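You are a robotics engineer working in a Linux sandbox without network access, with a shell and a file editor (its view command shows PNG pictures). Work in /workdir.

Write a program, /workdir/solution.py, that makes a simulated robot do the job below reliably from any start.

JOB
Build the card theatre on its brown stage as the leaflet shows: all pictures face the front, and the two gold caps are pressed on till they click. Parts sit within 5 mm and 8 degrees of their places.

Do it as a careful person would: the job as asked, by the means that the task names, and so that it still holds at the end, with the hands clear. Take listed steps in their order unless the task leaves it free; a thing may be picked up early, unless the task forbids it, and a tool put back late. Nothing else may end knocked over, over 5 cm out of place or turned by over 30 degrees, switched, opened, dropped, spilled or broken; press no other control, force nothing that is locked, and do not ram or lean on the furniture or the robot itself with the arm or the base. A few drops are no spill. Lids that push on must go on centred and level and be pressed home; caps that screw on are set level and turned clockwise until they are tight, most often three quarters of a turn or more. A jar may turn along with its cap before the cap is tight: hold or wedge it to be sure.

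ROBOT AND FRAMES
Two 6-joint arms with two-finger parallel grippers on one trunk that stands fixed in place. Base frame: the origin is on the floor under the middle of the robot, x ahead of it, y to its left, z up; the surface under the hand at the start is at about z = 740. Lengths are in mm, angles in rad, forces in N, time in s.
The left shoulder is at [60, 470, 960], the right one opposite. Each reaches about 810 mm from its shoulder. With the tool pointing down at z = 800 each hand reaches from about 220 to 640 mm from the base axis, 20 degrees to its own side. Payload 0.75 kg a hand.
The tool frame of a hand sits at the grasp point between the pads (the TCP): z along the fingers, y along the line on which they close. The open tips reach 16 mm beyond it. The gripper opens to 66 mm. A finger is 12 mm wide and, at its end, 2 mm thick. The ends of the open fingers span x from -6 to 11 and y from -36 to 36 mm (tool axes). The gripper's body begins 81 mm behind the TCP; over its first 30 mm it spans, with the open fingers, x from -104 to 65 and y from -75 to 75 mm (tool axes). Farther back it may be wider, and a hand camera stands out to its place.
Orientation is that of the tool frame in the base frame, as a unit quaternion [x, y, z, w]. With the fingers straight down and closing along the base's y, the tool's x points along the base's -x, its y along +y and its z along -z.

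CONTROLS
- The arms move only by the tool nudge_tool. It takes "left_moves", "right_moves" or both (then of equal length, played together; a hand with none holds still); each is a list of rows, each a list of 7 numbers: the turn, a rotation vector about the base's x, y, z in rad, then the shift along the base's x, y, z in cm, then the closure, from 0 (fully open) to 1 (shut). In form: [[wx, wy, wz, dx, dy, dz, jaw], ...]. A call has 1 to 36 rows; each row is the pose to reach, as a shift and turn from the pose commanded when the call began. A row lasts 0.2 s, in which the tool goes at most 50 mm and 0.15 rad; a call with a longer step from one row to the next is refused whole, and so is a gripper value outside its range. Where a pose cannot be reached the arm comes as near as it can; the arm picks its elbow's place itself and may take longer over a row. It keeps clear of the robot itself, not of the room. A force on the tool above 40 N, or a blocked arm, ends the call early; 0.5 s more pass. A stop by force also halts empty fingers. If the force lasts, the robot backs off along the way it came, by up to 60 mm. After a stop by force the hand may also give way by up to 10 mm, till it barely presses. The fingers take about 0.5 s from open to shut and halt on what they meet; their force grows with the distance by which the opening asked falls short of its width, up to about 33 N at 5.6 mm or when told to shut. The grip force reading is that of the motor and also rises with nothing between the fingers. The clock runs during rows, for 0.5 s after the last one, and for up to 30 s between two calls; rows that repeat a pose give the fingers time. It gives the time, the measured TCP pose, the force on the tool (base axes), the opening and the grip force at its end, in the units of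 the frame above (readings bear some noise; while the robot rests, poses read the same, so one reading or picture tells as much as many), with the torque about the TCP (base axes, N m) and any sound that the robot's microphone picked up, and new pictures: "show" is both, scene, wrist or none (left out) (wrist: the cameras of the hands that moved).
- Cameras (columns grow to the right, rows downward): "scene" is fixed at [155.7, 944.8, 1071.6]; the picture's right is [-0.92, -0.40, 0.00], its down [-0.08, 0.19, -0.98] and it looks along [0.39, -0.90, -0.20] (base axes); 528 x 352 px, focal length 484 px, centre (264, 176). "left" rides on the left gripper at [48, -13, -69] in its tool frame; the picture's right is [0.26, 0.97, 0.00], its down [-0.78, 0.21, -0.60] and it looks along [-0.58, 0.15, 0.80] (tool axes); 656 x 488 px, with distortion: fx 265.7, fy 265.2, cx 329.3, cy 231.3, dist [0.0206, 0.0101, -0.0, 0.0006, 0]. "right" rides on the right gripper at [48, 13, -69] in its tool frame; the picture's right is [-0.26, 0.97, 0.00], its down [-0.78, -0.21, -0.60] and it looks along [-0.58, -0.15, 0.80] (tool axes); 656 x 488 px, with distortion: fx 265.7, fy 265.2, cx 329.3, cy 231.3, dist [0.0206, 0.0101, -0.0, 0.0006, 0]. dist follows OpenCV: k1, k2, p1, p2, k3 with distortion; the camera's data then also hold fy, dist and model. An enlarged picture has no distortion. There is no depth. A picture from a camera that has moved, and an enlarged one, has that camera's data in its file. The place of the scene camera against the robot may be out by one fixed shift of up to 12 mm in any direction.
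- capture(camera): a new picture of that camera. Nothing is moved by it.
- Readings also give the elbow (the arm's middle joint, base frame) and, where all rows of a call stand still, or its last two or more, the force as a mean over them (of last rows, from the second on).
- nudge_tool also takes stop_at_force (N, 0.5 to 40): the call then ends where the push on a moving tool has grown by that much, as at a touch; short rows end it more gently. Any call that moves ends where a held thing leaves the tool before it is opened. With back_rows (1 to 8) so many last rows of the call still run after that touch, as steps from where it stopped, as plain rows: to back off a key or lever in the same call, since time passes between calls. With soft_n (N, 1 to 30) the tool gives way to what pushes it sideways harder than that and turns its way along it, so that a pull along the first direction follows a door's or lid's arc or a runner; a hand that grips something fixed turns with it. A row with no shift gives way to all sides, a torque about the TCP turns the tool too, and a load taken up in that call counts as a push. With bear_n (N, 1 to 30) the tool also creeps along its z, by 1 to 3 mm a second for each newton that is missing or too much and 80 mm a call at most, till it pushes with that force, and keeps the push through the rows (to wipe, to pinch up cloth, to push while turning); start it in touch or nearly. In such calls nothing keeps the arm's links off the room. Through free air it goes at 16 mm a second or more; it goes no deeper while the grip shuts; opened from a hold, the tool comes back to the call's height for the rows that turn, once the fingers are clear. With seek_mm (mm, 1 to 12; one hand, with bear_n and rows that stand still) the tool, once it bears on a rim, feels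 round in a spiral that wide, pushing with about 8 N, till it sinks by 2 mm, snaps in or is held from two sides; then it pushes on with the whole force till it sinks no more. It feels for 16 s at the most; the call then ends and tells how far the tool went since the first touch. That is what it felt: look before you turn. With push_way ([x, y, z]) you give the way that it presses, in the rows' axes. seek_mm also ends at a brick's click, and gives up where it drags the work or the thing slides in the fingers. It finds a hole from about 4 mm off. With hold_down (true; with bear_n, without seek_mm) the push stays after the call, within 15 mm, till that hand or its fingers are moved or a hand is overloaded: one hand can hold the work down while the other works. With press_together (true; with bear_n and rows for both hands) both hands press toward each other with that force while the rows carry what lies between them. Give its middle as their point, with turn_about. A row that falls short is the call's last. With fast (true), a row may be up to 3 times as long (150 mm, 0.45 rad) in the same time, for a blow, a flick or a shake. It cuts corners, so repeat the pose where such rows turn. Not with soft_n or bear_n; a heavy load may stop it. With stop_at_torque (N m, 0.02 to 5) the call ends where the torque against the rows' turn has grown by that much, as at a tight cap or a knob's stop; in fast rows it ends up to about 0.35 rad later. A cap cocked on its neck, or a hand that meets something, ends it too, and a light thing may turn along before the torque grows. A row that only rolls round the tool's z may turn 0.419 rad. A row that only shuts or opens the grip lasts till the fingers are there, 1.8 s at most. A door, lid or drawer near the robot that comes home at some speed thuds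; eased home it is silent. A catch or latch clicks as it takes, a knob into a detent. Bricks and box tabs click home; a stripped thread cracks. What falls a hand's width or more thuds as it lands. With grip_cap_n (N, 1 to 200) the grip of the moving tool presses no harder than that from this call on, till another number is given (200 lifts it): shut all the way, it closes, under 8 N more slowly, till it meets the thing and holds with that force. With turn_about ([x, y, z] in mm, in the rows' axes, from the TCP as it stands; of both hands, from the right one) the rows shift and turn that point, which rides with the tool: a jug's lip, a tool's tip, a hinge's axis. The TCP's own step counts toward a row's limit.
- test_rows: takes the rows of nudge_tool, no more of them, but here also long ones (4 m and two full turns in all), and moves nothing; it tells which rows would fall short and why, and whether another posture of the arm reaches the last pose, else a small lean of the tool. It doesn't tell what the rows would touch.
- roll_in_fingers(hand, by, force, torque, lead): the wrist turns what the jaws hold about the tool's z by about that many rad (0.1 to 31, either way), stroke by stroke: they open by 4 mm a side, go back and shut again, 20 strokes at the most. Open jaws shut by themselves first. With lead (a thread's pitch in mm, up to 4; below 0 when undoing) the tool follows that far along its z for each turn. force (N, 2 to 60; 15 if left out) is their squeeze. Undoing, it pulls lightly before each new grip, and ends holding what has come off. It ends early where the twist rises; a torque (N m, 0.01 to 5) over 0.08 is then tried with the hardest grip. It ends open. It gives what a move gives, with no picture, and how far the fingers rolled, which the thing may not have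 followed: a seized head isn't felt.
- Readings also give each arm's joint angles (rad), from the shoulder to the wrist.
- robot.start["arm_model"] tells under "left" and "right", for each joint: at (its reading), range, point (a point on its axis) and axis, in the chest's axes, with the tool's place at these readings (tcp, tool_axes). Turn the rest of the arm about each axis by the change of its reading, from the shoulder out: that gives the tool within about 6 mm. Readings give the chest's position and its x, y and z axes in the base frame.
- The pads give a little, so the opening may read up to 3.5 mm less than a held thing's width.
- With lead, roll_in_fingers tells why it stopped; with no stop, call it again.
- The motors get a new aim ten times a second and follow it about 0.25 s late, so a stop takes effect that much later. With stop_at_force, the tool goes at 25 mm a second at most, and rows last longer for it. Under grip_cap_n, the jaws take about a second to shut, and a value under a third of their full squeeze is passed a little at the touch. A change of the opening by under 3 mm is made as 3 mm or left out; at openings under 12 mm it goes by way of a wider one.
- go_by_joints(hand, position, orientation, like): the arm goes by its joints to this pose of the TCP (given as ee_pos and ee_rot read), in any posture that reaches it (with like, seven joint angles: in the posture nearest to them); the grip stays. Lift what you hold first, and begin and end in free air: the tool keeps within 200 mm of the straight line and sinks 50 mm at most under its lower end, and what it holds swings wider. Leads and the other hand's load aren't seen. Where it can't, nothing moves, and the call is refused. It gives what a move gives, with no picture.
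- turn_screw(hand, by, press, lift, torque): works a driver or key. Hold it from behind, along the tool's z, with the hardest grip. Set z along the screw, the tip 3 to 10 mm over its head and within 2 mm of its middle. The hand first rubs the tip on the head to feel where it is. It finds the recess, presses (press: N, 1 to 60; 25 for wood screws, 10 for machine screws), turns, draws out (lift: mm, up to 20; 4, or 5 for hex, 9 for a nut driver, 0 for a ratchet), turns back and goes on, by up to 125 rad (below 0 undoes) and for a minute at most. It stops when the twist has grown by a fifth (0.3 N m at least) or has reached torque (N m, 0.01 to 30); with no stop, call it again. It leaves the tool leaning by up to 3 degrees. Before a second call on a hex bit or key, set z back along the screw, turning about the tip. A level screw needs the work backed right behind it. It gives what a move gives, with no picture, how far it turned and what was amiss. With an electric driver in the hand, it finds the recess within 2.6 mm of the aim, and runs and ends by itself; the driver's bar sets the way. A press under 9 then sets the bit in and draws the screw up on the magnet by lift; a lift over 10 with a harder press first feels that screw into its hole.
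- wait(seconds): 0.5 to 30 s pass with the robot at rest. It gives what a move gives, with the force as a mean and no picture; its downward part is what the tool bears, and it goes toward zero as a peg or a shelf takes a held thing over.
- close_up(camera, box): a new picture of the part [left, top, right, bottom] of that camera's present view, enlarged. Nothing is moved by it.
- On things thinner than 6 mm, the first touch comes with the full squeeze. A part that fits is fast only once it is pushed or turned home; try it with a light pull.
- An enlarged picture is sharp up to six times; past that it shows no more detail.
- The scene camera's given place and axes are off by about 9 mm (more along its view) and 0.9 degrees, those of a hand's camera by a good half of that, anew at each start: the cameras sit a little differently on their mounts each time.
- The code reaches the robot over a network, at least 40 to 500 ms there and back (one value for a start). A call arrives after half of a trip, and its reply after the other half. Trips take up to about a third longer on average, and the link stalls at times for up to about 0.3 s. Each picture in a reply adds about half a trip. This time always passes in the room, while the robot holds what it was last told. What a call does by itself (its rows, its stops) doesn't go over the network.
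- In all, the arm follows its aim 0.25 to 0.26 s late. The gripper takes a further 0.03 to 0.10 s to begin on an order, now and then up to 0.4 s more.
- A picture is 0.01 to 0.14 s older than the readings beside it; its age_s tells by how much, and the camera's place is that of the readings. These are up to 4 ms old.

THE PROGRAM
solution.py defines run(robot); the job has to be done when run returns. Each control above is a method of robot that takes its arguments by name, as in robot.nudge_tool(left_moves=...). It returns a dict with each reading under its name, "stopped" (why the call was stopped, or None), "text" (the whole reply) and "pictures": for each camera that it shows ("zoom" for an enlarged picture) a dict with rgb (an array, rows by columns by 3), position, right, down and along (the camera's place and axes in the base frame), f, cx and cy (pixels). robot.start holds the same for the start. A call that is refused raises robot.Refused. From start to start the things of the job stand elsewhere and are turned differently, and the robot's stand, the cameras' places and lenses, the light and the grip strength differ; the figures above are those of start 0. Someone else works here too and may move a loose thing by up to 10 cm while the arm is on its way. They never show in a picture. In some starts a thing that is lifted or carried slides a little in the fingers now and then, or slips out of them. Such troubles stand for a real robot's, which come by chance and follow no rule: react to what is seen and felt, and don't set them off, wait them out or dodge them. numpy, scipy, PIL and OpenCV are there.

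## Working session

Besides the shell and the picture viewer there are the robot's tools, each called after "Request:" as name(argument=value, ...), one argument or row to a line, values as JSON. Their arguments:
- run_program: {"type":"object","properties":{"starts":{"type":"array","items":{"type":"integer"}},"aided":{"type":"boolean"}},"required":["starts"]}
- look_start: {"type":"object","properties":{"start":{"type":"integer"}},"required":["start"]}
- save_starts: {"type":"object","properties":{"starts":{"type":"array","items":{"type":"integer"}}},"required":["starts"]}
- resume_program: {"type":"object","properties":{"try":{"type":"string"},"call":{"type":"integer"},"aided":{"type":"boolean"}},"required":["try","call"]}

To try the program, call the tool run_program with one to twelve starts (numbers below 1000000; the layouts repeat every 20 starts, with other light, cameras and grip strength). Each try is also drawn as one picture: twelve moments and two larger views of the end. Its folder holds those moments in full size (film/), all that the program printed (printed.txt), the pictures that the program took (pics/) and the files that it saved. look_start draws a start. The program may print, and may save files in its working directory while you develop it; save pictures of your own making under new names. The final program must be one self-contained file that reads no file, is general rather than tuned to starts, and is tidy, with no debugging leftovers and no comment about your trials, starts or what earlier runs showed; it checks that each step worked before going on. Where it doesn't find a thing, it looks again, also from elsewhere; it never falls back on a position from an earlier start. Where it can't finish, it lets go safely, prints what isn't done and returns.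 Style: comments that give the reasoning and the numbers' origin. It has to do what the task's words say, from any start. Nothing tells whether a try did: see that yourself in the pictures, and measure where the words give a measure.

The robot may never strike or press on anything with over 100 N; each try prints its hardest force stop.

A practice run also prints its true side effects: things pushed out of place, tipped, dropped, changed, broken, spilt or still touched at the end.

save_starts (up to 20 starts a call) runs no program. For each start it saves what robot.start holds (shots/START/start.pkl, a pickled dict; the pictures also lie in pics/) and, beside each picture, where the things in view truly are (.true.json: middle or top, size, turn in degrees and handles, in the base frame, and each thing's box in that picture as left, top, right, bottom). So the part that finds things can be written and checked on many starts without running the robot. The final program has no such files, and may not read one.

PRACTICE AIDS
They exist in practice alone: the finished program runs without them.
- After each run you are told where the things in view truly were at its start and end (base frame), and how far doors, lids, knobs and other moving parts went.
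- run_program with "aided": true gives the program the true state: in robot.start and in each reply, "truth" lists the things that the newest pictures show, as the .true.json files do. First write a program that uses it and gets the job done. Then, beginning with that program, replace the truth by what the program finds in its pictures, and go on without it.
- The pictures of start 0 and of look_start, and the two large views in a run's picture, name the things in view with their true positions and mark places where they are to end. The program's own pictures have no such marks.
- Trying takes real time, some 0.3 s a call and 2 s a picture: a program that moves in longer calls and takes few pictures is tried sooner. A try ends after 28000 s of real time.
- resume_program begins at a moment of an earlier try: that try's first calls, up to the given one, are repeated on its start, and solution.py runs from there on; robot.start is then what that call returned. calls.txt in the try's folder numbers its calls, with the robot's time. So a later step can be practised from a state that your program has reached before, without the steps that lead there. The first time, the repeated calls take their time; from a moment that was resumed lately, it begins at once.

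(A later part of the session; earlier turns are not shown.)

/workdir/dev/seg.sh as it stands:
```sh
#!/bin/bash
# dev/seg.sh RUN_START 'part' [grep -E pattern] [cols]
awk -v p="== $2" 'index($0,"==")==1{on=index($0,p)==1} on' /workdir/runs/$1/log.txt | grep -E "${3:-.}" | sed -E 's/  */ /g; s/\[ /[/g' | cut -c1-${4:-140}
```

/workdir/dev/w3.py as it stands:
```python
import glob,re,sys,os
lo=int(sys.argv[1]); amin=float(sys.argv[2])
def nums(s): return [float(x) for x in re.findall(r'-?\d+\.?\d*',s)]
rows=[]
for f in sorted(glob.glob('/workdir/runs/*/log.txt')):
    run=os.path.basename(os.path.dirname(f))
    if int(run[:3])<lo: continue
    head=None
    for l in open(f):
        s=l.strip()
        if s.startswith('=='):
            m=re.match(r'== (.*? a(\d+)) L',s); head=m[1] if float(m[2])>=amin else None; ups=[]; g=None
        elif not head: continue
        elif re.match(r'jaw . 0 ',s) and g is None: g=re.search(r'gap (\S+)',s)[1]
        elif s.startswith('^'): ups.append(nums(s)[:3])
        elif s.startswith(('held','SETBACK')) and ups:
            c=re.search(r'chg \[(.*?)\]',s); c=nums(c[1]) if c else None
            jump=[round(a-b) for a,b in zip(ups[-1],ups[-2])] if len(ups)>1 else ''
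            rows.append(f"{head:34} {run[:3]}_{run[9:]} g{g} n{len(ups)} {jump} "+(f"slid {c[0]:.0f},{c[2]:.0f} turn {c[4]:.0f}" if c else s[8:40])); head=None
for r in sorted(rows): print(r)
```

Request:
run_program(
  starts=[4002,4003,4004,4012,4022,4000,4011,4016,4005,4009,4001,4015],
)

```text
start 4002: the program ran to its end; ended at 1196 s after 759 calls; force stops 0; side effects: none; picture: runs/070_start4002/film.png
truly, at the start (base frame, mm): blue waves card middle [490.0, 252.0, 775.0], turned -90.0 degrees; teal waves card middle [490.0, -277.0, 779.0], turned -90.0 degrees; duck figure middle [490.0, 140.0, 790.0], turned -90.0 degrees; frog figure middle [490.0, -357.0, 787.0], turned -90.0 degrees; boat figure middle [490.0, -417.0, 797.0], turned -90.0 degrees; reeds card middle [545.0, 147.0, 800.0], turned -90.0 degrees; reeds card middle [545.0, -277.0, 800.0], turned -90.0 degrees; blossom tree middle [543.0, 247.0, 808.0], turned -90.0 degrees; autumn tree middle [544.0, -377.0, 808.0], turned -90.0 degrees; backdrop middle [708.0, 207.0, 827.0], turned -90.0 degrees; curtain arch middle [713.0, -337.0, 827.0], turned -90.0 degrees; roof rail middle [600.0, 207.0, 773.0], turned -90.0 degrees; roof rail middle [600.0, -337.0, 773.0], turned -90.0 degrees; purple bunting card middle [655.0, 207.0, 779.0], turned -90.0 degrees; cream bunting card middle [655.0, -337.0, 779.0], turned -90.0 degrees; footlight cap middle [460.0, 27.0, 765.0], turned 95.0 degrees
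truly, at the end (base frame, mm): blue waves card middle [589.0, -63.0, 776.0], turned -90.0 degrees; teal waves card middle [652.0, -64.0, 780.0], turned -90.0 degrees; duck figure middle [610.0, -44.0, 791.0], turned -90.0 degrees; frog figure middle [610.0, -94.0, 788.0], turned -90.0 degrees; boat figure middle [673.0, -72.0, 798.0], turned -90.0 degrees; reeds card middle [633.0, -6.0, 801.0], turned -90.0 degrees; reeds card middle [631.0, -123.0, 801.0], turned -90.0 degrees; blossom tree middle [671.0, -14.0, 809.0], turned -90.0 degrees; autumn tree middle [671.0, -122.0, 809.0], turned -90.0 degrees; backdrop middle [694.0, -64.0, 828.0], turned -90.0 degrees; curtain arch middle [568.0, -65.0, 828.0], turned -90.0 degrees; roof rail middle [631.0, 14.0, 891.0], turned 0.0 degrees; roof rail middle [631.0, -142.0, 891.0], turned -180.0 degrees; purple bunting card middle [652.0, -66.0, 892.0], turned -90.0 degrees; cream bunting card middle [610.0, -64.0, 892.0], turned -90.0 degrees; footlight cap middle [541.0, -29.0, 776.0], turned 102.0 degrees
The theatre is built.

start 4003: the program ran to its end; ended at 1497 s after 913 calls; force stops 0; side effects: none; picture: runs/070_start4003/film.png
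truly, at the start (base frame, mm): blue waves card middle [490.0, 352.0, 775.0], turned -90.0 degrees; teal waves card middle [490.0, -177.0, 779.0], turned -90.0 degrees; duck figure middle [490.0, 239.0, 790.0], turned -90.0 degrees; frog figure middle [490.0, -257.0, 787.0], turned -90.0 degrees; reeds card middle [545.0, 247.0, 800.0], turned -90.0 degrees; reeds card middle [545.0, -177.0, 800.0], turned -90.0 degrees; blossom tree middle [543.0, 347.0, 808.0], turned -90.0 degrees; autumn tree middle [543.0, -277.0, 808.0], turned -90.0 degrees; backdrop middle [708.0, 307.0, 827.0], turned -90.0 degrees; curtain arch middle [713.0, -237.0, 827.0], turned -90.0 degrees; roof rail middle [600.0, 307.0, 773.0], turned -90.0 degrees; roof rail middle [600.0, -237.0, 773.0], turned -90.0 degrees; purple bunting card middle [655.0, 307.0, 779.0], turned -90.0 degrees; cream bunting card middle [655.0, -237.0, 779.0], turned -90.0 degrees; footlight cap middle [475.0, 119.0, 765.0], turned -90.0 degrees; footlight cap middle [475.0, -49.0, 765.0], turned -90.0 degrees
truly, at the end (base frame, mm): blue waves card middle [589.0, 34.0, 776.0], turned -90.0 degrees; teal waves card middle [652.0, 34.0, 780.0], turned -90.0 degrees; duck figure middle [610.0, 54.0, 791.0], turned -89.0 degrees; frog figure middle [610.0, 4.0, 788.0], turned -90.0 degrees; boat figure middle [671.0, 27.0, 798.0], turned -90.0 degrees; reeds card middle [630.0, 93.0, 801.0], turned -90.0 degrees; reeds card middle [631.0, -24.0, 801.0], turned -90.0 degrees; blossom tree middle [673.0, 85.0, 809.0], turned -90.0 degrees; autumn tree middle [673.0, -24.0, 809.0], turned -90.0 degrees; backdrop middle [694.0, 35.0, 828.0], turned -90.0 degrees; curtain arch middle [568.0, 34.0, 828.0],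 turned -90.0 degrees; roof rail middle [630.0, 112.0, 891.0], turned 0.0 degrees; roof rail middle [631.0, -44.0, 891.0], turned -180.0 degrees; purple bunting card middle [652.0, 36.0, 892.0], turned -90.0 degrees; cream bunting card middle [610.0, 35.0, 892.0], turned -90.0 degrees; footlight cap middle [541.0, 69.0, 776.0], turned -90.0 degrees
Trying again: the right cap is no longer where it was
Trying again: the left cap doesn't click
The theatre is built.

start 4004: the program ran to its end; ended at 1460 s after 829 calls; force stops 0; side effects: none; picture: runs/070_start4004/film.png
truly, at the start (base frame, mm): blue waves card middle [490.0, 352.0, 775.0], turned -90.0 degrees; teal waves card middle [490.0, -177.0, 779.0], turned -90.0 degrees; duck figure middle [490.0, 240.0, 790.0], turned -90.0 degrees; frog figure middle [490.0, -257.0, 787.0], turned -90.0 degrees; boat figure middle [490.0, -317.0, 797.0], turned -90.0 degrees; reeds card middle [545.0, 247.0, 800.0], turned -90.0 degrees; reeds card middle [545.0, -177.0, 800.0], turned -90.0 degrees; blossom tree middle [543.0, 347.0, 808.0], turned -90.0 degrees; autumn tree middle [544.0, -277.0, 808.0], turned -90.0 degrees; backdrop middle [708.0, 307.0, 827.0], turned -90.0 degrees; curtain arch middle [713.0, -237.0, 827.0], turned -90.0 degrees; roof rail middle [600.0, 307.0, 773.0], turned -90.0 degrees; roof rail middle [600.0, -237.0, 773.0], turned -90.0 degrees; purple bunting card middle [655.0, 307.0, 779.0], turned -90.0 degrees; cream bunting card middle [655.0, -237.0, 779.0], turned -90.0 degrees; footlight cap middle [476.0, 68.0, 765.0], turned 57.0 degrees
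truly, at the end (base frame, mm): blue waves card middle [589.0, 35.0, 776.0], turned -90.0 degrees; teal waves card middle [652.0, 36.0, 780.0], turned -90.0 degrees; duck figure middle [609.0, 55.0, 791.0], turned -90.0 degrees; frog figure middle [610.0, 5.0, 788.0], turned -90.0 degrees; boat figure middle [673.0, 28.0, 798.0], turned -90.0 degrees; reeds card middle [629.0, 93.0, 801.0], turned -90.0 degrees; reeds card middle [629.0, -22.0, 801.0], turned -90.0 degrees; blossom tree middle [671.0, 86.0, 809.0], turned -90.0 degrees; autumn tree middle [671.0, -23.0, 809.0], turned -90.0 degrees; backdrop middle [694.0, 36.0, 828.0], turned -90.0 degrees; curtain arch middle [568.0, 36.0, 828.0], turned -90.0 degrees; roof rail middle [630.0, 114.0, 891.0], turned 0.0 degrees; roof rail middle [631.0, -42.0, 892.0], turned 180.0 degrees; purple bunting card middle [651.0, 35.0, 892.0], turned -90.0 degrees; cream bunting card middle [609.0, 36.0, 892.0], turned -90.0 degrees; footlight cap middle [541.0, 70.0, 776.0], turned 70.0 degrees
Trying again: the left cap is no longer where it was
The theatre is built.

start 4012: the program ran to its end; ended at 1727 s after 942 calls; force stops 0; side effects: none; picture: runs/070_start4012/film.png
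truly, at the start (base frame, mm): blue waves card middle [490.0, 352.0, 775.0], turned -90.0 degrees; teal waves card middle [490.0, -177.0, 779.0], turned -90.0 degrees; duck figure middle [490.0, 239.0, 790.0], turned -90.0 degrees; frog figure middle [490.0, -257.0, 787.0], turned -90.0 degrees; boat figure middle [490.0, -317.0, 797.0], turned -90.0 degrees; reeds card middle [545.0, 247.0, 800.0], turned -90.0 degrees; reeds card middle [545.0, -177.0, 800.0], turned -90.0 degrees; blossom tree middle [543.0, 347.0, 808.0], turned -90.0 degrees; autumn tree middle [543.0, -277.0, 808.0], turned -90.0 degrees; backdrop middle [708.0, 307.0, 827.0], turned -90.0 degrees; curtain arch middle [713.0, -237.0, 827.0], turned -90.0 degrees; roof rail middle [600.0, 307.0, 773.0], turned -90.0 degrees; roof rail middle [600.0, -237.0, 773.0], turned -90.0 degrees; purple bunting card middle [655.0, 307.0, 779.0], turned -90.0 degrees; cream bunting card middle [655.0, -237.0, 779.0], turned -90.0 degrees; footlight cap middle [460.0, 75.0, 765.0], turned -153.0 degrees
truly, at the end (base frame, mm): blue waves card middle [589.0, 36.0, 776.0], turned -90.0 degrees; teal waves card middle [652.0, 36.0, 780.0], turned -90.0 degrees; duck figure middle [610.0, 55.0, 791.0], turned -90.0 degrees; frog figure middle [609.0, 5.0, 788.0], turned -90.0 degrees; boat figure middle [671.0, 28.0, 798.0], turned -90.0 degrees; reeds card middle [631.0, 94.0, 801.0], turned -90.0 degrees; reeds card middle [631.0, -23.0, 801.0], turned -90.0 degrees; blossom tree middle [671.0, 86.0, 809.0], turned -90.0 degrees; autumn tree middle [673.0, -23.0, 809.0], turned -90.0 degrees; backdrop middle [694.0, 36.0, 828.0], turned -90.0 degrees; curtain arch middle [568.0, 36.0, 828.0], turned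 -90.0 degrees; roof rail middle [631.0, 114.0, 891.0], turned 0.0 degrees; roof rail middle [631.0, -42.0, 891.0], turned 180.0 degrees; purple bunting card middle [652.0, 37.0, 892.0], turned -90.0 degrees; cream bunting card middle [611.0, 36.0, 892.0], turned -90.0 degrees; footlight cap middle [541.0, 71.0, 776.0], turned -158.0 degrees
The theatre is built.

start 4022: the program ran to its end; ended at 1428 s after 786 calls; force stops 0; side effects: none; picture: runs/070_start4022/film.png
truly, at the start (base frame, mm): blue waves card middle [490.0, 252.0, 775.0], turned -90.0 degrees; teal waves card middle [490.0, -277.0, 779.0], turned -90.0 degrees; duck figure middle [490.0, 139.0, 790.0], turned -90.0 degrees; boat figure middle [490.0, -417.0, 797.0], turned -90.0 degrees; reeds card middle [545.0, 147.0, 800.0], turned -90.0 degrees; reeds card middle [545.0, -277.0, 800.0], turned -90.0 degrees; blossom tree middle [543.0, 247.0, 808.0], turned -90.0 degrees; autumn tree middle [543.0, -377.0, 808.0], turned -90.0 degrees; backdrop middle [708.0, 207.0, 827.0], turned -90.0 degrees; curtain arch middle [713.0, -337.0, 827.0], turned -90.0 degrees; roof rail middle [600.0, 207.0, 773.0], turned -90.0 degrees; roof rail middle [600.0, -337.0, 773.0], turned -90.0 degrees; purple bunting card middle [655.0, 207.0, 779.0], turned -90.0 degrees; cream bunting card middle [655.0, -337.0, 779.0], turned -90.0 degrees; footlight cap middle [460.0, 27.0, 765.0], turned 95.0 degrees; footlight cap middle [475.0, -138.0, 765.0], turned 69.0 degrees
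truly, at the end (base frame, mm): blue waves card middle [589.0, -64.0, 776.0], turned -90.0 degrees; teal waves card middle [652.0, -64.0, 780.0], turned -90.0 degrees; duck figure middle [610.0, -45.0, 791.0], turned -90.0 degrees; frog figure middle [610.0, -94.0, 788.0], turned -91.0 degrees; boat figure middle [673.0, -72.0, 798.0], turned -90.0 degrees; reeds card middle [631.0, -7.0, 801.0], turned -90.0 degrees; reeds card middle [631.0, -122.0, 801.0], turned -90.0 degrees; blossom tree middle [674.0, -14.0, 809.0], turned -90.0 degrees; autumn tree middle [674.0, -123.0, 809.0], turned -90.0 degrees; backdrop middle [694.0, -65.0, 828.0], turned -90.0 degrees; curtain arch middle [568.0, -64.0, 828.0], turned -90.0 degrees; roof rail middle [631.0, 14.0, 891.0], turned 0.0 degrees; roof rail middle [631.0, -142.0, 891.0], turned 180.0 degrees; purple bunting card middle [652.0, -65.0, 892.0], turned -90.0 degrees; cream bunting card middle [610.0, -64.0, 892.0], turned -90.0 degrees; footlight cap middle [541.0, -29.0, 776.0], turned 100.0 degrees
The theatre is built.

start 4000: the program ran to its end; ended at 1324 s after 761 calls; force stops 0; side effects: none; picture: runs/070_start4000/film.png
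truly, at the start (base frame, mm): blue waves card middle [440.0, 402.0, 775.0], turned -90.0 degrees; teal waves card middle [440.0, -127.0, 779.0], turned -90.0 degrees; duck figure middle [440.0, 290.0, 790.0], turned -90.0 degrees; frog figure middle [440.0, -207.0, 787.0], turned -90.0 degrees; boat figure middle [440.0, -267.0, 797.0], turned -90.0 degrees; reeds card middle [495.0, 297.0, 800.0], turned -90.0 degrees; reeds card middle [495.0, -127.0, 800.0], turned -90.0 degrees; blossom tree middle [493.0, 397.0, 808.0], turned -90.0 degrees; autumn tree middle [494.0, -227.0, 808.0], turned -90.0 degrees; backdrop middle [658.0, 357.0, 827.0], turned -90.0 degrees; curtain arch middle [663.0, -187.0, 827.0], turned -90.0 degrees; roof rail middle [550.0, 357.0, 773.0], turned -90.0 degrees; roof rail middle [550.0, -187.0, 773.0], turned -90.0 degrees; purple bunting card middle [605.0, 357.0, 779.0], turned -90.0 degrees; cream bunting card middle [605.0, -187.0, 779.0], turned -90.0 degrees; footlight cap middle [407.0, 178.0, 765.0], turned -80.0 degrees
truly, at the end (base frame, mm): blue waves card middle [539.0, 85.0, 776.0], turned -90.0 degrees; teal waves card middle [601.0, 85.0, 780.0], turned -90.0 degrees; duck figure middle [559.0, 104.0, 791.0], turned -90.0 degrees; frog figure middle [559.0, 55.0, 788.0], turned -90.0 degrees; boat figure middle [622.0, 76.0, 798.0], turned -90.0 degrees; reeds card middle [580.0, 142.0, 801.0], turned -90.0 degrees; reeds card middle [580.0, 27.0, 801.0], turned -90.0 degrees; blossom tree middle [622.0, 134.0, 809.0], turned -90.0 degrees; autumn tree middle [621.0, 26.0, 809.0], turned -90.0 degrees; backdrop middle [643.0, 84.0, 828.0], turned -90.0 degrees; curtain arch middle [517.0, 85.0, 828.0],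 turned -90.0 degrees; roof rail middle [580.0, 162.0, 891.0], turned 0.0 degrees; roof rail middle [580.0, 7.0, 891.0], turned 180.0 degrees; purple bunting card middle [601.0, 83.0, 892.0], turned -90.0 degrees; cream bunting card middle [559.0, 84.0, 892.0], turned -90.0 degrees; footlight cap middle [490.0, 120.0, 776.0], turned -78.0 degrees
The theatre is built.

start 4011: the program ran to its end; ended at 1127 s after 741 calls; force stops 0; side effects: none; picture: runs/070_start4011/film.png
truly, at the start (base frame, mm): blue waves card middle [440.0, 252.0, 775.0], turned -90.0 degrees; teal waves card middle [440.0, -277.0, 779.0], turned -90.0 degrees; duck figure middle [440.0, 139.0, 790.0], turned -90.0 degrees; frog figure middle [440.0, -357.0, 787.0], turned -90.0 degrees; boat figure middle [440.0, -417.0, 797.0], turned -90.0 degrees; reeds card middle [495.0, 147.0, 800.0], turned -90.0 degrees; reeds card middle [495.0, -277.0, 800.0], turned -90.0 degrees; blossom tree middle [493.0, 247.0, 808.0], turned -90.0 degrees; autumn tree middle [493.0, -377.0, 808.0], turned -90.0 degrees; backdrop middle [658.0, 207.0, 827.0], turned -90.0 degrees; curtain arch middle [663.0, -337.0, 827.0], turned -90.0 degrees; roof rail middle [550.0, 207.0, 773.0], turned -90.0 degrees; roof rail middle [550.0, -337.0, 773.0], turned -90.0 degrees; purple bunting card middle [605.0, 207.0, 779.0], turned -90.0 degrees; cream bunting card middle [605.0, -337.0, 779.0], turned -90.0 degrees; footlight cap middle [417.0, -22.0, 765.0], turned 55.0 degrees
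truly, at the end (base frame, mm): blue waves card middle [539.0, -65.0, 776.0], turned -90.0 degrees; teal waves card middle [602.0, -64.0, 780.0], turned -90.0 degrees; duck figure middle [560.0, -45.0, 791.0], turned -90.0 degrees; frog figure middle [560.0, -94.0, 788.0], turned -90.0 degrees; boat figure middle [624.0, -72.0, 798.0], turned -90.0 degrees; reeds card middle [579.0, -6.0, 801.0], turned -90.0 degrees; reeds card middle [581.0, -122.0, 801.0], turned -90.0 degrees; blossom tree middle [621.0, -14.0, 809.0], turned -90.0 degrees; autumn tree middle [621.0, -122.0, 809.0], turned -90.0 degrees; backdrop middle [644.0, -64.0, 828.0], turned -90.0 degrees; curtain arch middle [518.0, -64.0, 828.0], turned -90.0 degrees; roof rail middle [581.0, 14.0, 891.0], turned 0.0 degrees; roof rail middle [581.0, -142.0, 891.0], turned -179.0 degrees; purple bunting card middle [602.0, -64.0, 892.0], turned -90.0 degrees; cream bunting card middle [560.0, -63.0, 892.0], turned -90.0 degrees; footlight cap middle [491.0, -29.0, 776.0], turned 55.0 degrees
The theatre is built.

start 4016: the program ran to its end; ended at 1134 s after 752 calls; force stops 0; side effects: none; picture: runs/070_start4016/film.png
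truly, at the start (base frame, mm): blue waves card middle [440.0, 302.0, 775.0], turned -90.0 degrees; teal waves card middle [440.0, -227.0, 779.0], turned -90.0 degrees; duck figure middle [440.0, 189.0, 790.0], turned -90.0 degrees; frog figure middle [440.0, -307.0, 787.0], turned -90.0 degrees; reeds card middle [495.0, 197.0, 800.0], turned -90.0 degrees; reeds card middle [495.0, -227.0, 800.0], turned -90.0 degrees; blossom tree middle [493.0, 297.0, 808.0], turned -90.0 degrees; autumn tree middle [493.0, -327.0, 808.0], turned -90.0 degrees; backdrop middle [658.0, 257.0, 827.0], turned -90.0 degrees; curtain arch middle [663.0, -287.0, 827.0], turned -90.0 degrees; roof rail middle [550.0, 257.0, 773.0], turned -90.0 degrees; roof rail middle [550.0, -287.0, 773.0], turned -90.0 degrees; purple bunting card middle [605.0, 257.0, 779.0], turned -90.0 degrees; cream bunting card middle [605.0, -287.0, 779.0], turned -90.0 degrees; footlight cap middle [425.0, 69.0, 765.0], turned -90.0 degrees; footlight cap middle [425.0, -99.0, 765.0], turned -90.0 degrees
truly, at the end (base frame, mm): blue waves card middle [539.0, -14.0, 776.0], turned -90.0 degrees; teal waves card middle [601.0, -14.0, 780.0], turned -90.0 degrees; duck figure middle [560.0, 5.0, 791.0], turned -90.0 degrees; frog figure middle [559.0, -44.0, 788.0], turned -90.0 degrees; boat figure middle [623.0, -22.0, 798.0], turned -90.0 degrees; reeds card middle [580.0, 43.0, 801.0], turned -90.0 degrees; reeds card middle [580.0, -72.0, 801.0], turned -90.0 degrees; blossom tree middle [625.0, 35.0, 809.0], turned -90.0 degrees; autumn tree middle [625.0, -72.0, 809.0], turned -90.0 degrees; backdrop middle [643.0, -14.0, 828.0], turned -90.0 degrees; curtain arch middle [517.0, -14.0, 828.0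], turned -90.0 degrees; roof rail middle [580.0, 64.0, 891.0], turned 0.0 degrees; roof rail middle [580.0, -92.0, 891.0], turned 180.0 degrees; purple bunting card middle [601.0, -14.0, 892.0], turned -90.0 degrees; cream bunting card middle [559.0, -13.0, 892.0], turned -90.0 degrees; footlight cap middle [490.0, 21.0, 776.0], turned -92.0 degrees
Trying again: the left cap is no longer where it was
The theatre is built.

start 4005: the program ran to its end; ended at 1335 s after 808 calls; force stops 0; side effects: none; picture: runs/070_start4005/film.png
truly, at the start (base frame, mm): blue waves card middle [390.0, 202.0, 775.0], turned -90.0 degrees; teal waves card middle [390.0, -327.0, 779.0], turned -90.0 degrees; duck figure middle [390.0, 90.0, 790.0], turned -90.0 degrees; frog figure middle [390.0, -407.0, 787.0], turned -90.0 degrees; boat figure middle [390.0, -467.0, 797.0], turned -90.0 degrees; reeds card middle [445.0, 97.0, 800.0], turned -90.0 degrees; reeds card middle [445.0, -327.0, 800.0], turned -90.0 degrees; blossom tree middle [443.0, 197.0, 808.0], turned -90.0 degrees; autumn tree middle [444.0, -427.0, 808.0], turned -90.0 degrees; backdrop middle [608.0, 157.0, 827.0], turned -90.0 degrees; curtain arch middle [613.0, -387.0, 827.0], turned -90.0 degrees; roof rail middle [500.0, 157.0, 773.0], turned -90.0 degrees; roof rail middle [500.0, -387.0, 773.0], turned -90.0 degrees; purple bunting card middle [555.0, 157.0, 779.0], turned -90.0 degrees; cream bunting card middle [555.0, -387.0, 779.0], turned -90.0 degrees; footlight cap middle [375.0, -31.0, 765.0], turned -90.0 degrees
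truly, at the end (base frame, mm): blue waves card middle [489.0, -114.0, 776.0], turned -90.0 degrees; teal waves card middle [552.0, -115.0, 780.0], turned -90.0 degrees; duck figure middle [510.0, -94.0, 791.0], turned -90.0 degrees; frog figure middle [509.0, -144.0, 788.0], turned -90.0 degrees; boat figure middle [573.0, -122.0, 798.0], turned -90.0 degrees; reeds card middle [531.0, -56.0, 801.0], turned -90.0 degrees; reeds card middle [531.0, -172.0, 801.0], turned -90.0 degrees; blossom tree middle [573.0, -64.0, 809.0], turned -90.0 degrees; autumn tree middle [573.0, -172.0, 809.0], turned -90.0 degrees; backdrop middle [594.0, -114.0, 828.0], turned -90.0 degrees; curtain arch middle [468.0, -113.0, 828.0], turned -90.0 degrees; roof rail middle [531.0, -35.0, 891.0], turned 0.0 degrees; roof rail middle [530.0, -191.0, 891.0], turned 180.0 degrees; purple bunting card middle [552.0, -114.0, 892.0], turned -90.0 degrees; cream bunting card middle [510.0, -115.0, 892.0], turned -90.0 degrees; footlight cap middle [441.0, -79.0, 776.0], turned -71.0 degrees
Trying again: the left cap doesn't click
The theatre is built.

start 4009: the program ran to its end; ended at 1124 s after 733 calls; force stops 0; side effects: none; picture: runs/070_start4009/film.png
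truly, at the start (base frame, mm): blue waves card middle [290.0, 252.0, 775.0], turned -90.0 degrees; teal waves card middle [290.0, -277.0, 779.0], turned -90.0 degrees; duck figure middle [290.0, 139.0, 790.0], turned -90.0 degrees; frog figure middle [290.0, -357.0, 787.0], turned -90.0 degrees; boat figure middle [290.0, -417.0, 797.0], turned -90.0 degrees; reeds card middle [345.0, 147.0, 800.0], turned -90.0 degrees; reeds card middle [345.0, -277.0, 800.0], turned -90.0 degrees; blossom tree middle [343.0, 247.0, 808.0], turned -90.0 degrees; autumn tree middle [343.0, -377.0, 808.0], turned -90.0 degrees; backdrop middle [508.0, 207.0, 827.0], turned -90.0 degrees; curtain arch middle [513.0, -337.0, 827.0], turned -90.0 degrees; roof rail middle [400.0, 207.0, 773.0], turned -90.0 degrees; roof rail middle [400.0, -337.0, 773.0], turned -90.0 degrees; purple bunting card middle [455.0, 207.0, 779.0], turned -90.0 degrees; cream bunting card middle [455.0, -337.0, 779.0], turned -90.0 degrees; footlight cap middle [270.0, -38.0, 765.0], turned -38.0 degrees
truly, at the end (base frame, mm): blue waves card middle [389.0, -65.0, 776.0], turned -90.0 degrees; teal waves card middle [452.0, -64.0, 780.0], turned -90.0 degrees; duck figure middle [410.0, -44.0, 791.0], turned -90.0 degrees; frog figure middle [410.0, -94.0, 788.0], turned -90.0 degrees; boat figure middle [473.0, -73.0, 798.0], turned -90.0 degrees; reeds card middle [431.0, -7.0, 801.0], turned -90.0 degrees; reeds card middle [431.0, -122.0, 801.0], turned -90.0 degrees; blossom tree middle [473.0, -15.0, 809.0], turned -90.0 degrees; autumn tree middle [474.0, -122.0, 809.0], turned -90.0 degrees; backdrop middle [494.0, -65.0, 828.0], turned -90.0 degrees; curtain arch middle [368.0, -65.0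, 828.0], turned -90.0 degrees; roof rail middle [431.0, 13.0, 891.0], turned 0.0 degrees; roof rail middle [430.0, -143.0, 891.0], turned 180.0 degrees; purple bunting card middle [451.0, -65.0, 892.0], turned -90.0 degrees; cream bunting card middle [410.0, -63.0, 892.0], turned -90.0 degrees; footlight cap middle [341.0, -29.0, 776.0], turned -38.0 degrees
The theatre is built.

start 4001: the program ran to its end; ended at 1132 s after 694 calls; force stops 0; side effects: none; picture: runs/070_start4001/film.png
truly, at the start (base frame, mm): blue waves card middle [340.0, 202.0, 775.0], turned -90.0 degrees; teal waves card middle [340.0, -327.0, 779.0], turned -90.0 degrees; duck figure middle [340.0, 89.0, 790.0], turned -90.0 degrees; frog figure middle [340.0, -407.0, 787.0], turned -90.0 degrees; boat figure middle [340.0, -467.0, 797.0], turned -90.0 degrees; reeds card middle [395.0, 97.0, 800.0], turned -90.0 degrees; reeds card middle [395.0, -327.0, 800.0], turned -90.0 degrees; blossom tree middle [393.0, 197.0, 808.0], turned -90.0 degrees; autumn tree middle [393.0, -427.0, 808.0], turned -90.0 degrees; backdrop middle [558.0, 157.0, 827.0], turned -90.0 degrees; curtain arch middle [563.0, -387.0, 827.0], turned -90.0 degrees; roof rail middle [450.0, 157.0, 773.0], turned -90.0 degrees; roof rail middle [450.0, -387.0, 773.0], turned -90.0 degrees; purple bunting card middle [505.0, 157.0, 779.0], turned -90.0 degrees; cream bunting card middle [505.0, -387.0, 779.0], turned -90.0 degrees; footlight cap middle [309.0, -85.0, 765.0], turned -170.0 degrees
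truly, at the end (base frame, mm): blue waves card middle [439.0, -115.0, 776.0], turned -90.0 degrees; teal waves card middle [502.0, -115.0, 780.0], turned -90.0 degrees; duck figure middle [460.0, -95.0, 791.0], turned -90.0 degrees; frog figure middle [460.0, -144.0, 788.0], turned -90.0 degrees; boat figure middle [523.0, -122.0, 798.0], turned -90.0 degrees; reeds card middle [481.0, -56.0, 801.0], turned -90.0 degrees; reeds card middle [480.0, -172.0, 801.0], turned -90.0 degrees; blossom tree middle [523.0, -65.0, 809.0], turned -90.0 degrees; autumn tree middle [525.0, -172.0, 809.0], turned -90.0 degrees; backdrop middle [544.0, -114.0, 828.0], turned -90.0 degrees; curtain arch middle [418.0, -114.0, 828.0], turned -90.0 degrees; roof rail middle [481.0, -36.0, 892.0], turned 0.0 degrees; roof rail middle [481.0, -192.0, 891.0], turned -180.0 degrees; purple bunting card middle [502.0, -114.0, 892.0], turned -90.0 degrees; cream bunting card middle [460.0, -114.0, 892.0], turned -90.0 degrees; footlight cap middle [391.0, -79.0, 776.0], turned -164.0 degrees
The theatre is built.

start 4015: the program ran to its end; ended at 1148 s after 722 calls; force stops 0; side effects: none; picture: runs/070_start4015/film.png
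truly, at the start (base frame, mm): blue waves card middle [440.0, 352.0, 775.0], turned -90.0 degrees; teal waves card middle [440.0, -177.0, 779.0], turned -90.0 degrees; duck figure middle [440.0, 240.0, 790.0], turned -90.0 degrees; frog figure middle [440.0, -257.0, 787.0], turned -90.0 degrees; boat figure middle [440.0, -317.0, 797.0], turned -90.0 degrees; reeds card middle [495.0, 247.0, 800.0], turned -90.0 degrees; reeds card middle [495.0, -177.0, 800.0], turned -90.0 degrees; blossom tree middle [493.0, 347.0, 808.0], turned -90.0 degrees; autumn tree middle [494.0, -277.0, 808.0], turned -90.0 degrees; backdrop middle [658.0, 307.0, 827.0], turned -90.0 degrees; curtain arch middle [663.0, -237.0, 827.0], turned -90.0 degrees; roof rail middle [550.0, 307.0, 773.0], turned -90.0 degrees; roof rail middle [550.0, -237.0, 773.0], turned -90.0 degrees; purple bunting card middle [605.0, 307.0, 779.0], turned -90.0 degrees; cream bunting card middle [605.0, -237.0, 779.0], turned -90.0 degrees; footlight cap middle [425.0, 119.0, 765.0], turned -90.0 degrees
truly, at the end (base frame, mm): blue waves card middle [539.0, 35.0, 776.0], turned -90.0 degrees; teal waves card middle [602.0, 35.0, 780.0], turned -90.0 degrees; duck figure middle [560.0, 56.0, 791.0], turned -90.0 degrees; frog figure middle [560.0, 6.0, 788.0], turned -90.0 degrees; boat figure middle [623.0, 27.0, 798.0], turned -90.0 degrees; reeds card middle [581.0, 93.0, 801.0], turned -90.0 degrees; reeds card middle [579.0, -23.0, 801.0], turned -90.0 degrees; blossom tree middle [622.0, 86.0, 809.0], turned -90.0 degrees; autumn tree middle [622.0, -23.0, 809.0], turned -90.0 degrees; backdrop middle [644.0, 35.0, 828.0], turned -90.0 degrees; curtain arch middle [518.0, 35.0, 828.0], turned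 -90.0 degrees; roof rail middle [581.0, 113.0, 891.0], turned 0.0 degrees; roof rail middle [581.0, -43.0, 891.0], turned 180.0 degrees; purple bunting card middle [602.0, 36.0, 892.0], turned -90.0 degrees; cream bunting card middle [560.0, 35.0, 892.0], turned -90.0 degrees
The theatre is built.
```

```bash
cd /workdir; python3 dev/w3.py 70 10; for s in 4003 4005; do dev/seg.sh 070_start$s 'left cap' . 190 | grep -v " loc \|stage" | head -19; done; grep -c "" runs/070_start4003/calls.txt; grep -h "bear_n" runs/07*/calls.txt | grep -o "bear_n[^,]*" | sort | uniq -c
```

```text
arch r t16 (-65,119) a26           070_4003 g6.6 n7 [5, -5, 10] slid 0,1 turn -1
arch r t16 (-65,119) a27           070_4002 g7.2 n5 [6, -8, 10] slid 0,0 turn -0
arch r t16 (-65,119) a27           070_4022 g7.6 n8 [8, -12, 16] slid 0,0 turn -0
arch r t16 (-65,119) a28           070_4004 g7.6 n4 [6, -4, 8] slid 1,1 turn -1
arch r t16 (-65,119) a28           070_4012 g8.4 n5 [5, -5, 15] slid 0,1 turn 2
backdrop l t16 (21,119) a25        070_4004 g6.4 n3 [5, 2, 9] slid 0,3 turn -0
backdrop l t16 (21,119) a26        070_4003 g7.8 n5 [9, 13, 14] slid -0,3 turn 0
backdrop l t16 (21,119) a28        070_4012 g8.5 n5 [4, 4, 14] slid 0,3 turn 0
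backdrop l t16 (65,119) a29        070_4002 g8.0 n6 [9, 8, 16] slid 0,1 turn 0
backdrop l t16 (65,119) a29        070_4022 g7.8 n3 [11, 6, 12] slid -0,0 turn -1
== left cap l t12 (0,5) a0 L0 c81 t107 real151
 cap #27 54 0.71 [-124.8 83.8 -0. ] [-0.1 0.5 -0.2]
 jaw l 36.0 [1.1 -0.8 0.2 -0.3 -0.3 0.1] c86 t113 gap 36.0 F [-3.1, 2.8, 1.2]
 steer l True 0 [0.2 -0.1 -0.3 -0. 0.1 0.1] s510 c87 t114 gap 36.0 F [1.1, -0.7, 3.8]
 steer l True 3 [-0.4 -0.1 0.9 0.1 -0. -0. ] s512 c91 t118 gap 36.0 F [7.2, -6.2, -4.6]
 jaw l 0 [-0.3 -0.4 0.3 0. -0.1 0.2] c92 t120 gap 17.0 F [7.9, -6.8, 0.8]
 cap #28 32 1.00 [-60.7 33.9 24.7] [0.3 0.1 0.3]
 cap #29 32 1.00 [-58.7 33.9 25.1] [-1.6 0.1 -0.1]
 cap #30 5 0.14 [-62.6 33.9 24.2] [0.3 0.4 0.1]
 steer l True 6 [-1.1 1.9 2.6 -1.1 1.9 2.6] [0.5 0.5 -0.4 -0. 0.1 -0.2] s589 c103 t134 gap 17.0 F [14.5, -11.9, -2.4]
 steer l False 3 [2. -1.8 0.7 2. -1.8 0.7] [1.7 -1.6 4.7 -0.6 -0.7 0. ] s590 c107 t139 gap 17.0 F [13.0, -10.1, -0.8]
 steer l True 0 [-64.3 48. -5.3 -64.3 48. -5.3] [0.4 -0.8 -0.5 -0.1 0. 0.1] s511 c111 t148 gap 17.1 F [8.0, -7.7, -3.6]
 steer l True 1 [-64.9 48.8 -16.2 -64.9 48.8 -16.2] [-0.2 -0.1 0.7 0.1 -0. -0. ] s511 c113 t151 gap 17.1 F [-8.3, 6.8, 4.0]
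 jaw l 36.0 [2.1 -0. -0.1 -0.4 -0.3 0.1] c114 t152 gap 36.2 F [-3.8, 3.6, 2.6]
SETBACK the left cap doesn't click c114 press_on < build < persist < run < run < <module> < _run_code < _run_module_as_main
 jaw l 36.2 [0.1 -0. 0.1 -0. 0. 0. ] c117 t155 gap 36.2 F [-2.9, 2.1, -0.2]
 jaw r 65.9 [-0. -0. 0.1 0. -0. 0. ] c121 t159 gap 65.9 F [-2.6, -0.3, -2.3]
 cap #31 29 0.81 [-130. 84. 0.] [0.2 -0.1 -0. ]
== left cap l t12 (-0,5) a0 L0 c125 t163 real212
== left cap r t0 (0,5) a0 L0 c59 t80 real128
 cap #25 70 0.92 [-124.9 84. -0. ] [-0. 0.3 -0.2]
 jaw r 36.0 [-0. 0. -0.7 0.2 0.4 -0.3] c64 t88 gap 36.1 F [-6.3, -7.8, 0.3]
 steer r True 0 [-0.2 -1.3 -1.2 0.2 0.1 0. ] s535 c65 t89 gap 36.1 F [1.0, 1.0, 2.8]
 steer r False 4 [0.9 1.9 3.3 0.2 -0.1 -0.1] s538 c70 t95 gap 36.1 F [-0.7, -2.2, -2.1]
 jaw r 0 [1. 0.3 0.3 0.1 -0.2 0.2] c71 t96 gap 17.1 F [1.8, 3.9, 0.8]
 cap #26 13 0.35 [-62.3 36.8 21. ] [1.1 0.8 0.3]
 cap #27 36 1.00 [-60.3 36.8 21. ] [0.2 -0.1 0.3]
 cap #28 7 0.16 [-64.3 36.8 21. ] [-0. -0. -0.]
 steer r True 7 [-1.6 -1.3 3.4 -1.6 -1.3 3.4] [-0.1 0.1 0.4 0. 0.1 -0. ] s539 c83 t112 gap 16.7 F [4.2, 4.3, -2.5]
 steer r True 1 [0.2 0.8 -4.1 0.2 0.8 -4.1] [0.3 0.8 -0.1 0.1 0.1 0.1] s541 c86 t116 gap 16.7 F [-1.2, -0.7, -3.7]
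 steer r True 1 [-64.3 51.6 -5.2 -64.3 51.6 -5.2] [-1.5 0.2 -0.3 0. 0.2 0.3] s538 c91 t127 gap 16.3 F [-0.3, 1.1, -4.2]
 steer r True 1 [-62.3 52. -17.3 -62.3 52. -17.3] [0.4 0.6 -0.4 0. -0. -0.2] s539 c93 t129 gap 16.3 F [-6.7, -7.7, 1.7]
 jaw r 36.0 [0.2 -0. 0. 0. -0. 0.5] c94 t130 gap 36.5 F [-4.9, -7.6, 2.6]
SETBACK the left cap doesn't click c94 press_on < build < persist < run < run < <module> < _run_code < _run_module_as_main
 jaw l 66.0 [-0. -0.1 0.1 -0. -0. -0. ] c97 t133 gap 66.1 F [-1.2, 2.3, -1.0]
 jaw r 36.5 [0.5 0.5 -1.2 0.4 -0.2 -0.1] c101 t138 gap 36.5 F [5.3, 6.8, 0.4]
 cap #29 34 0.92 [-130. 84. 0.] [2. 2.8 -0. ]
== left cap r t0 (0,5) a0 L0 c105 t142 real191
913
```

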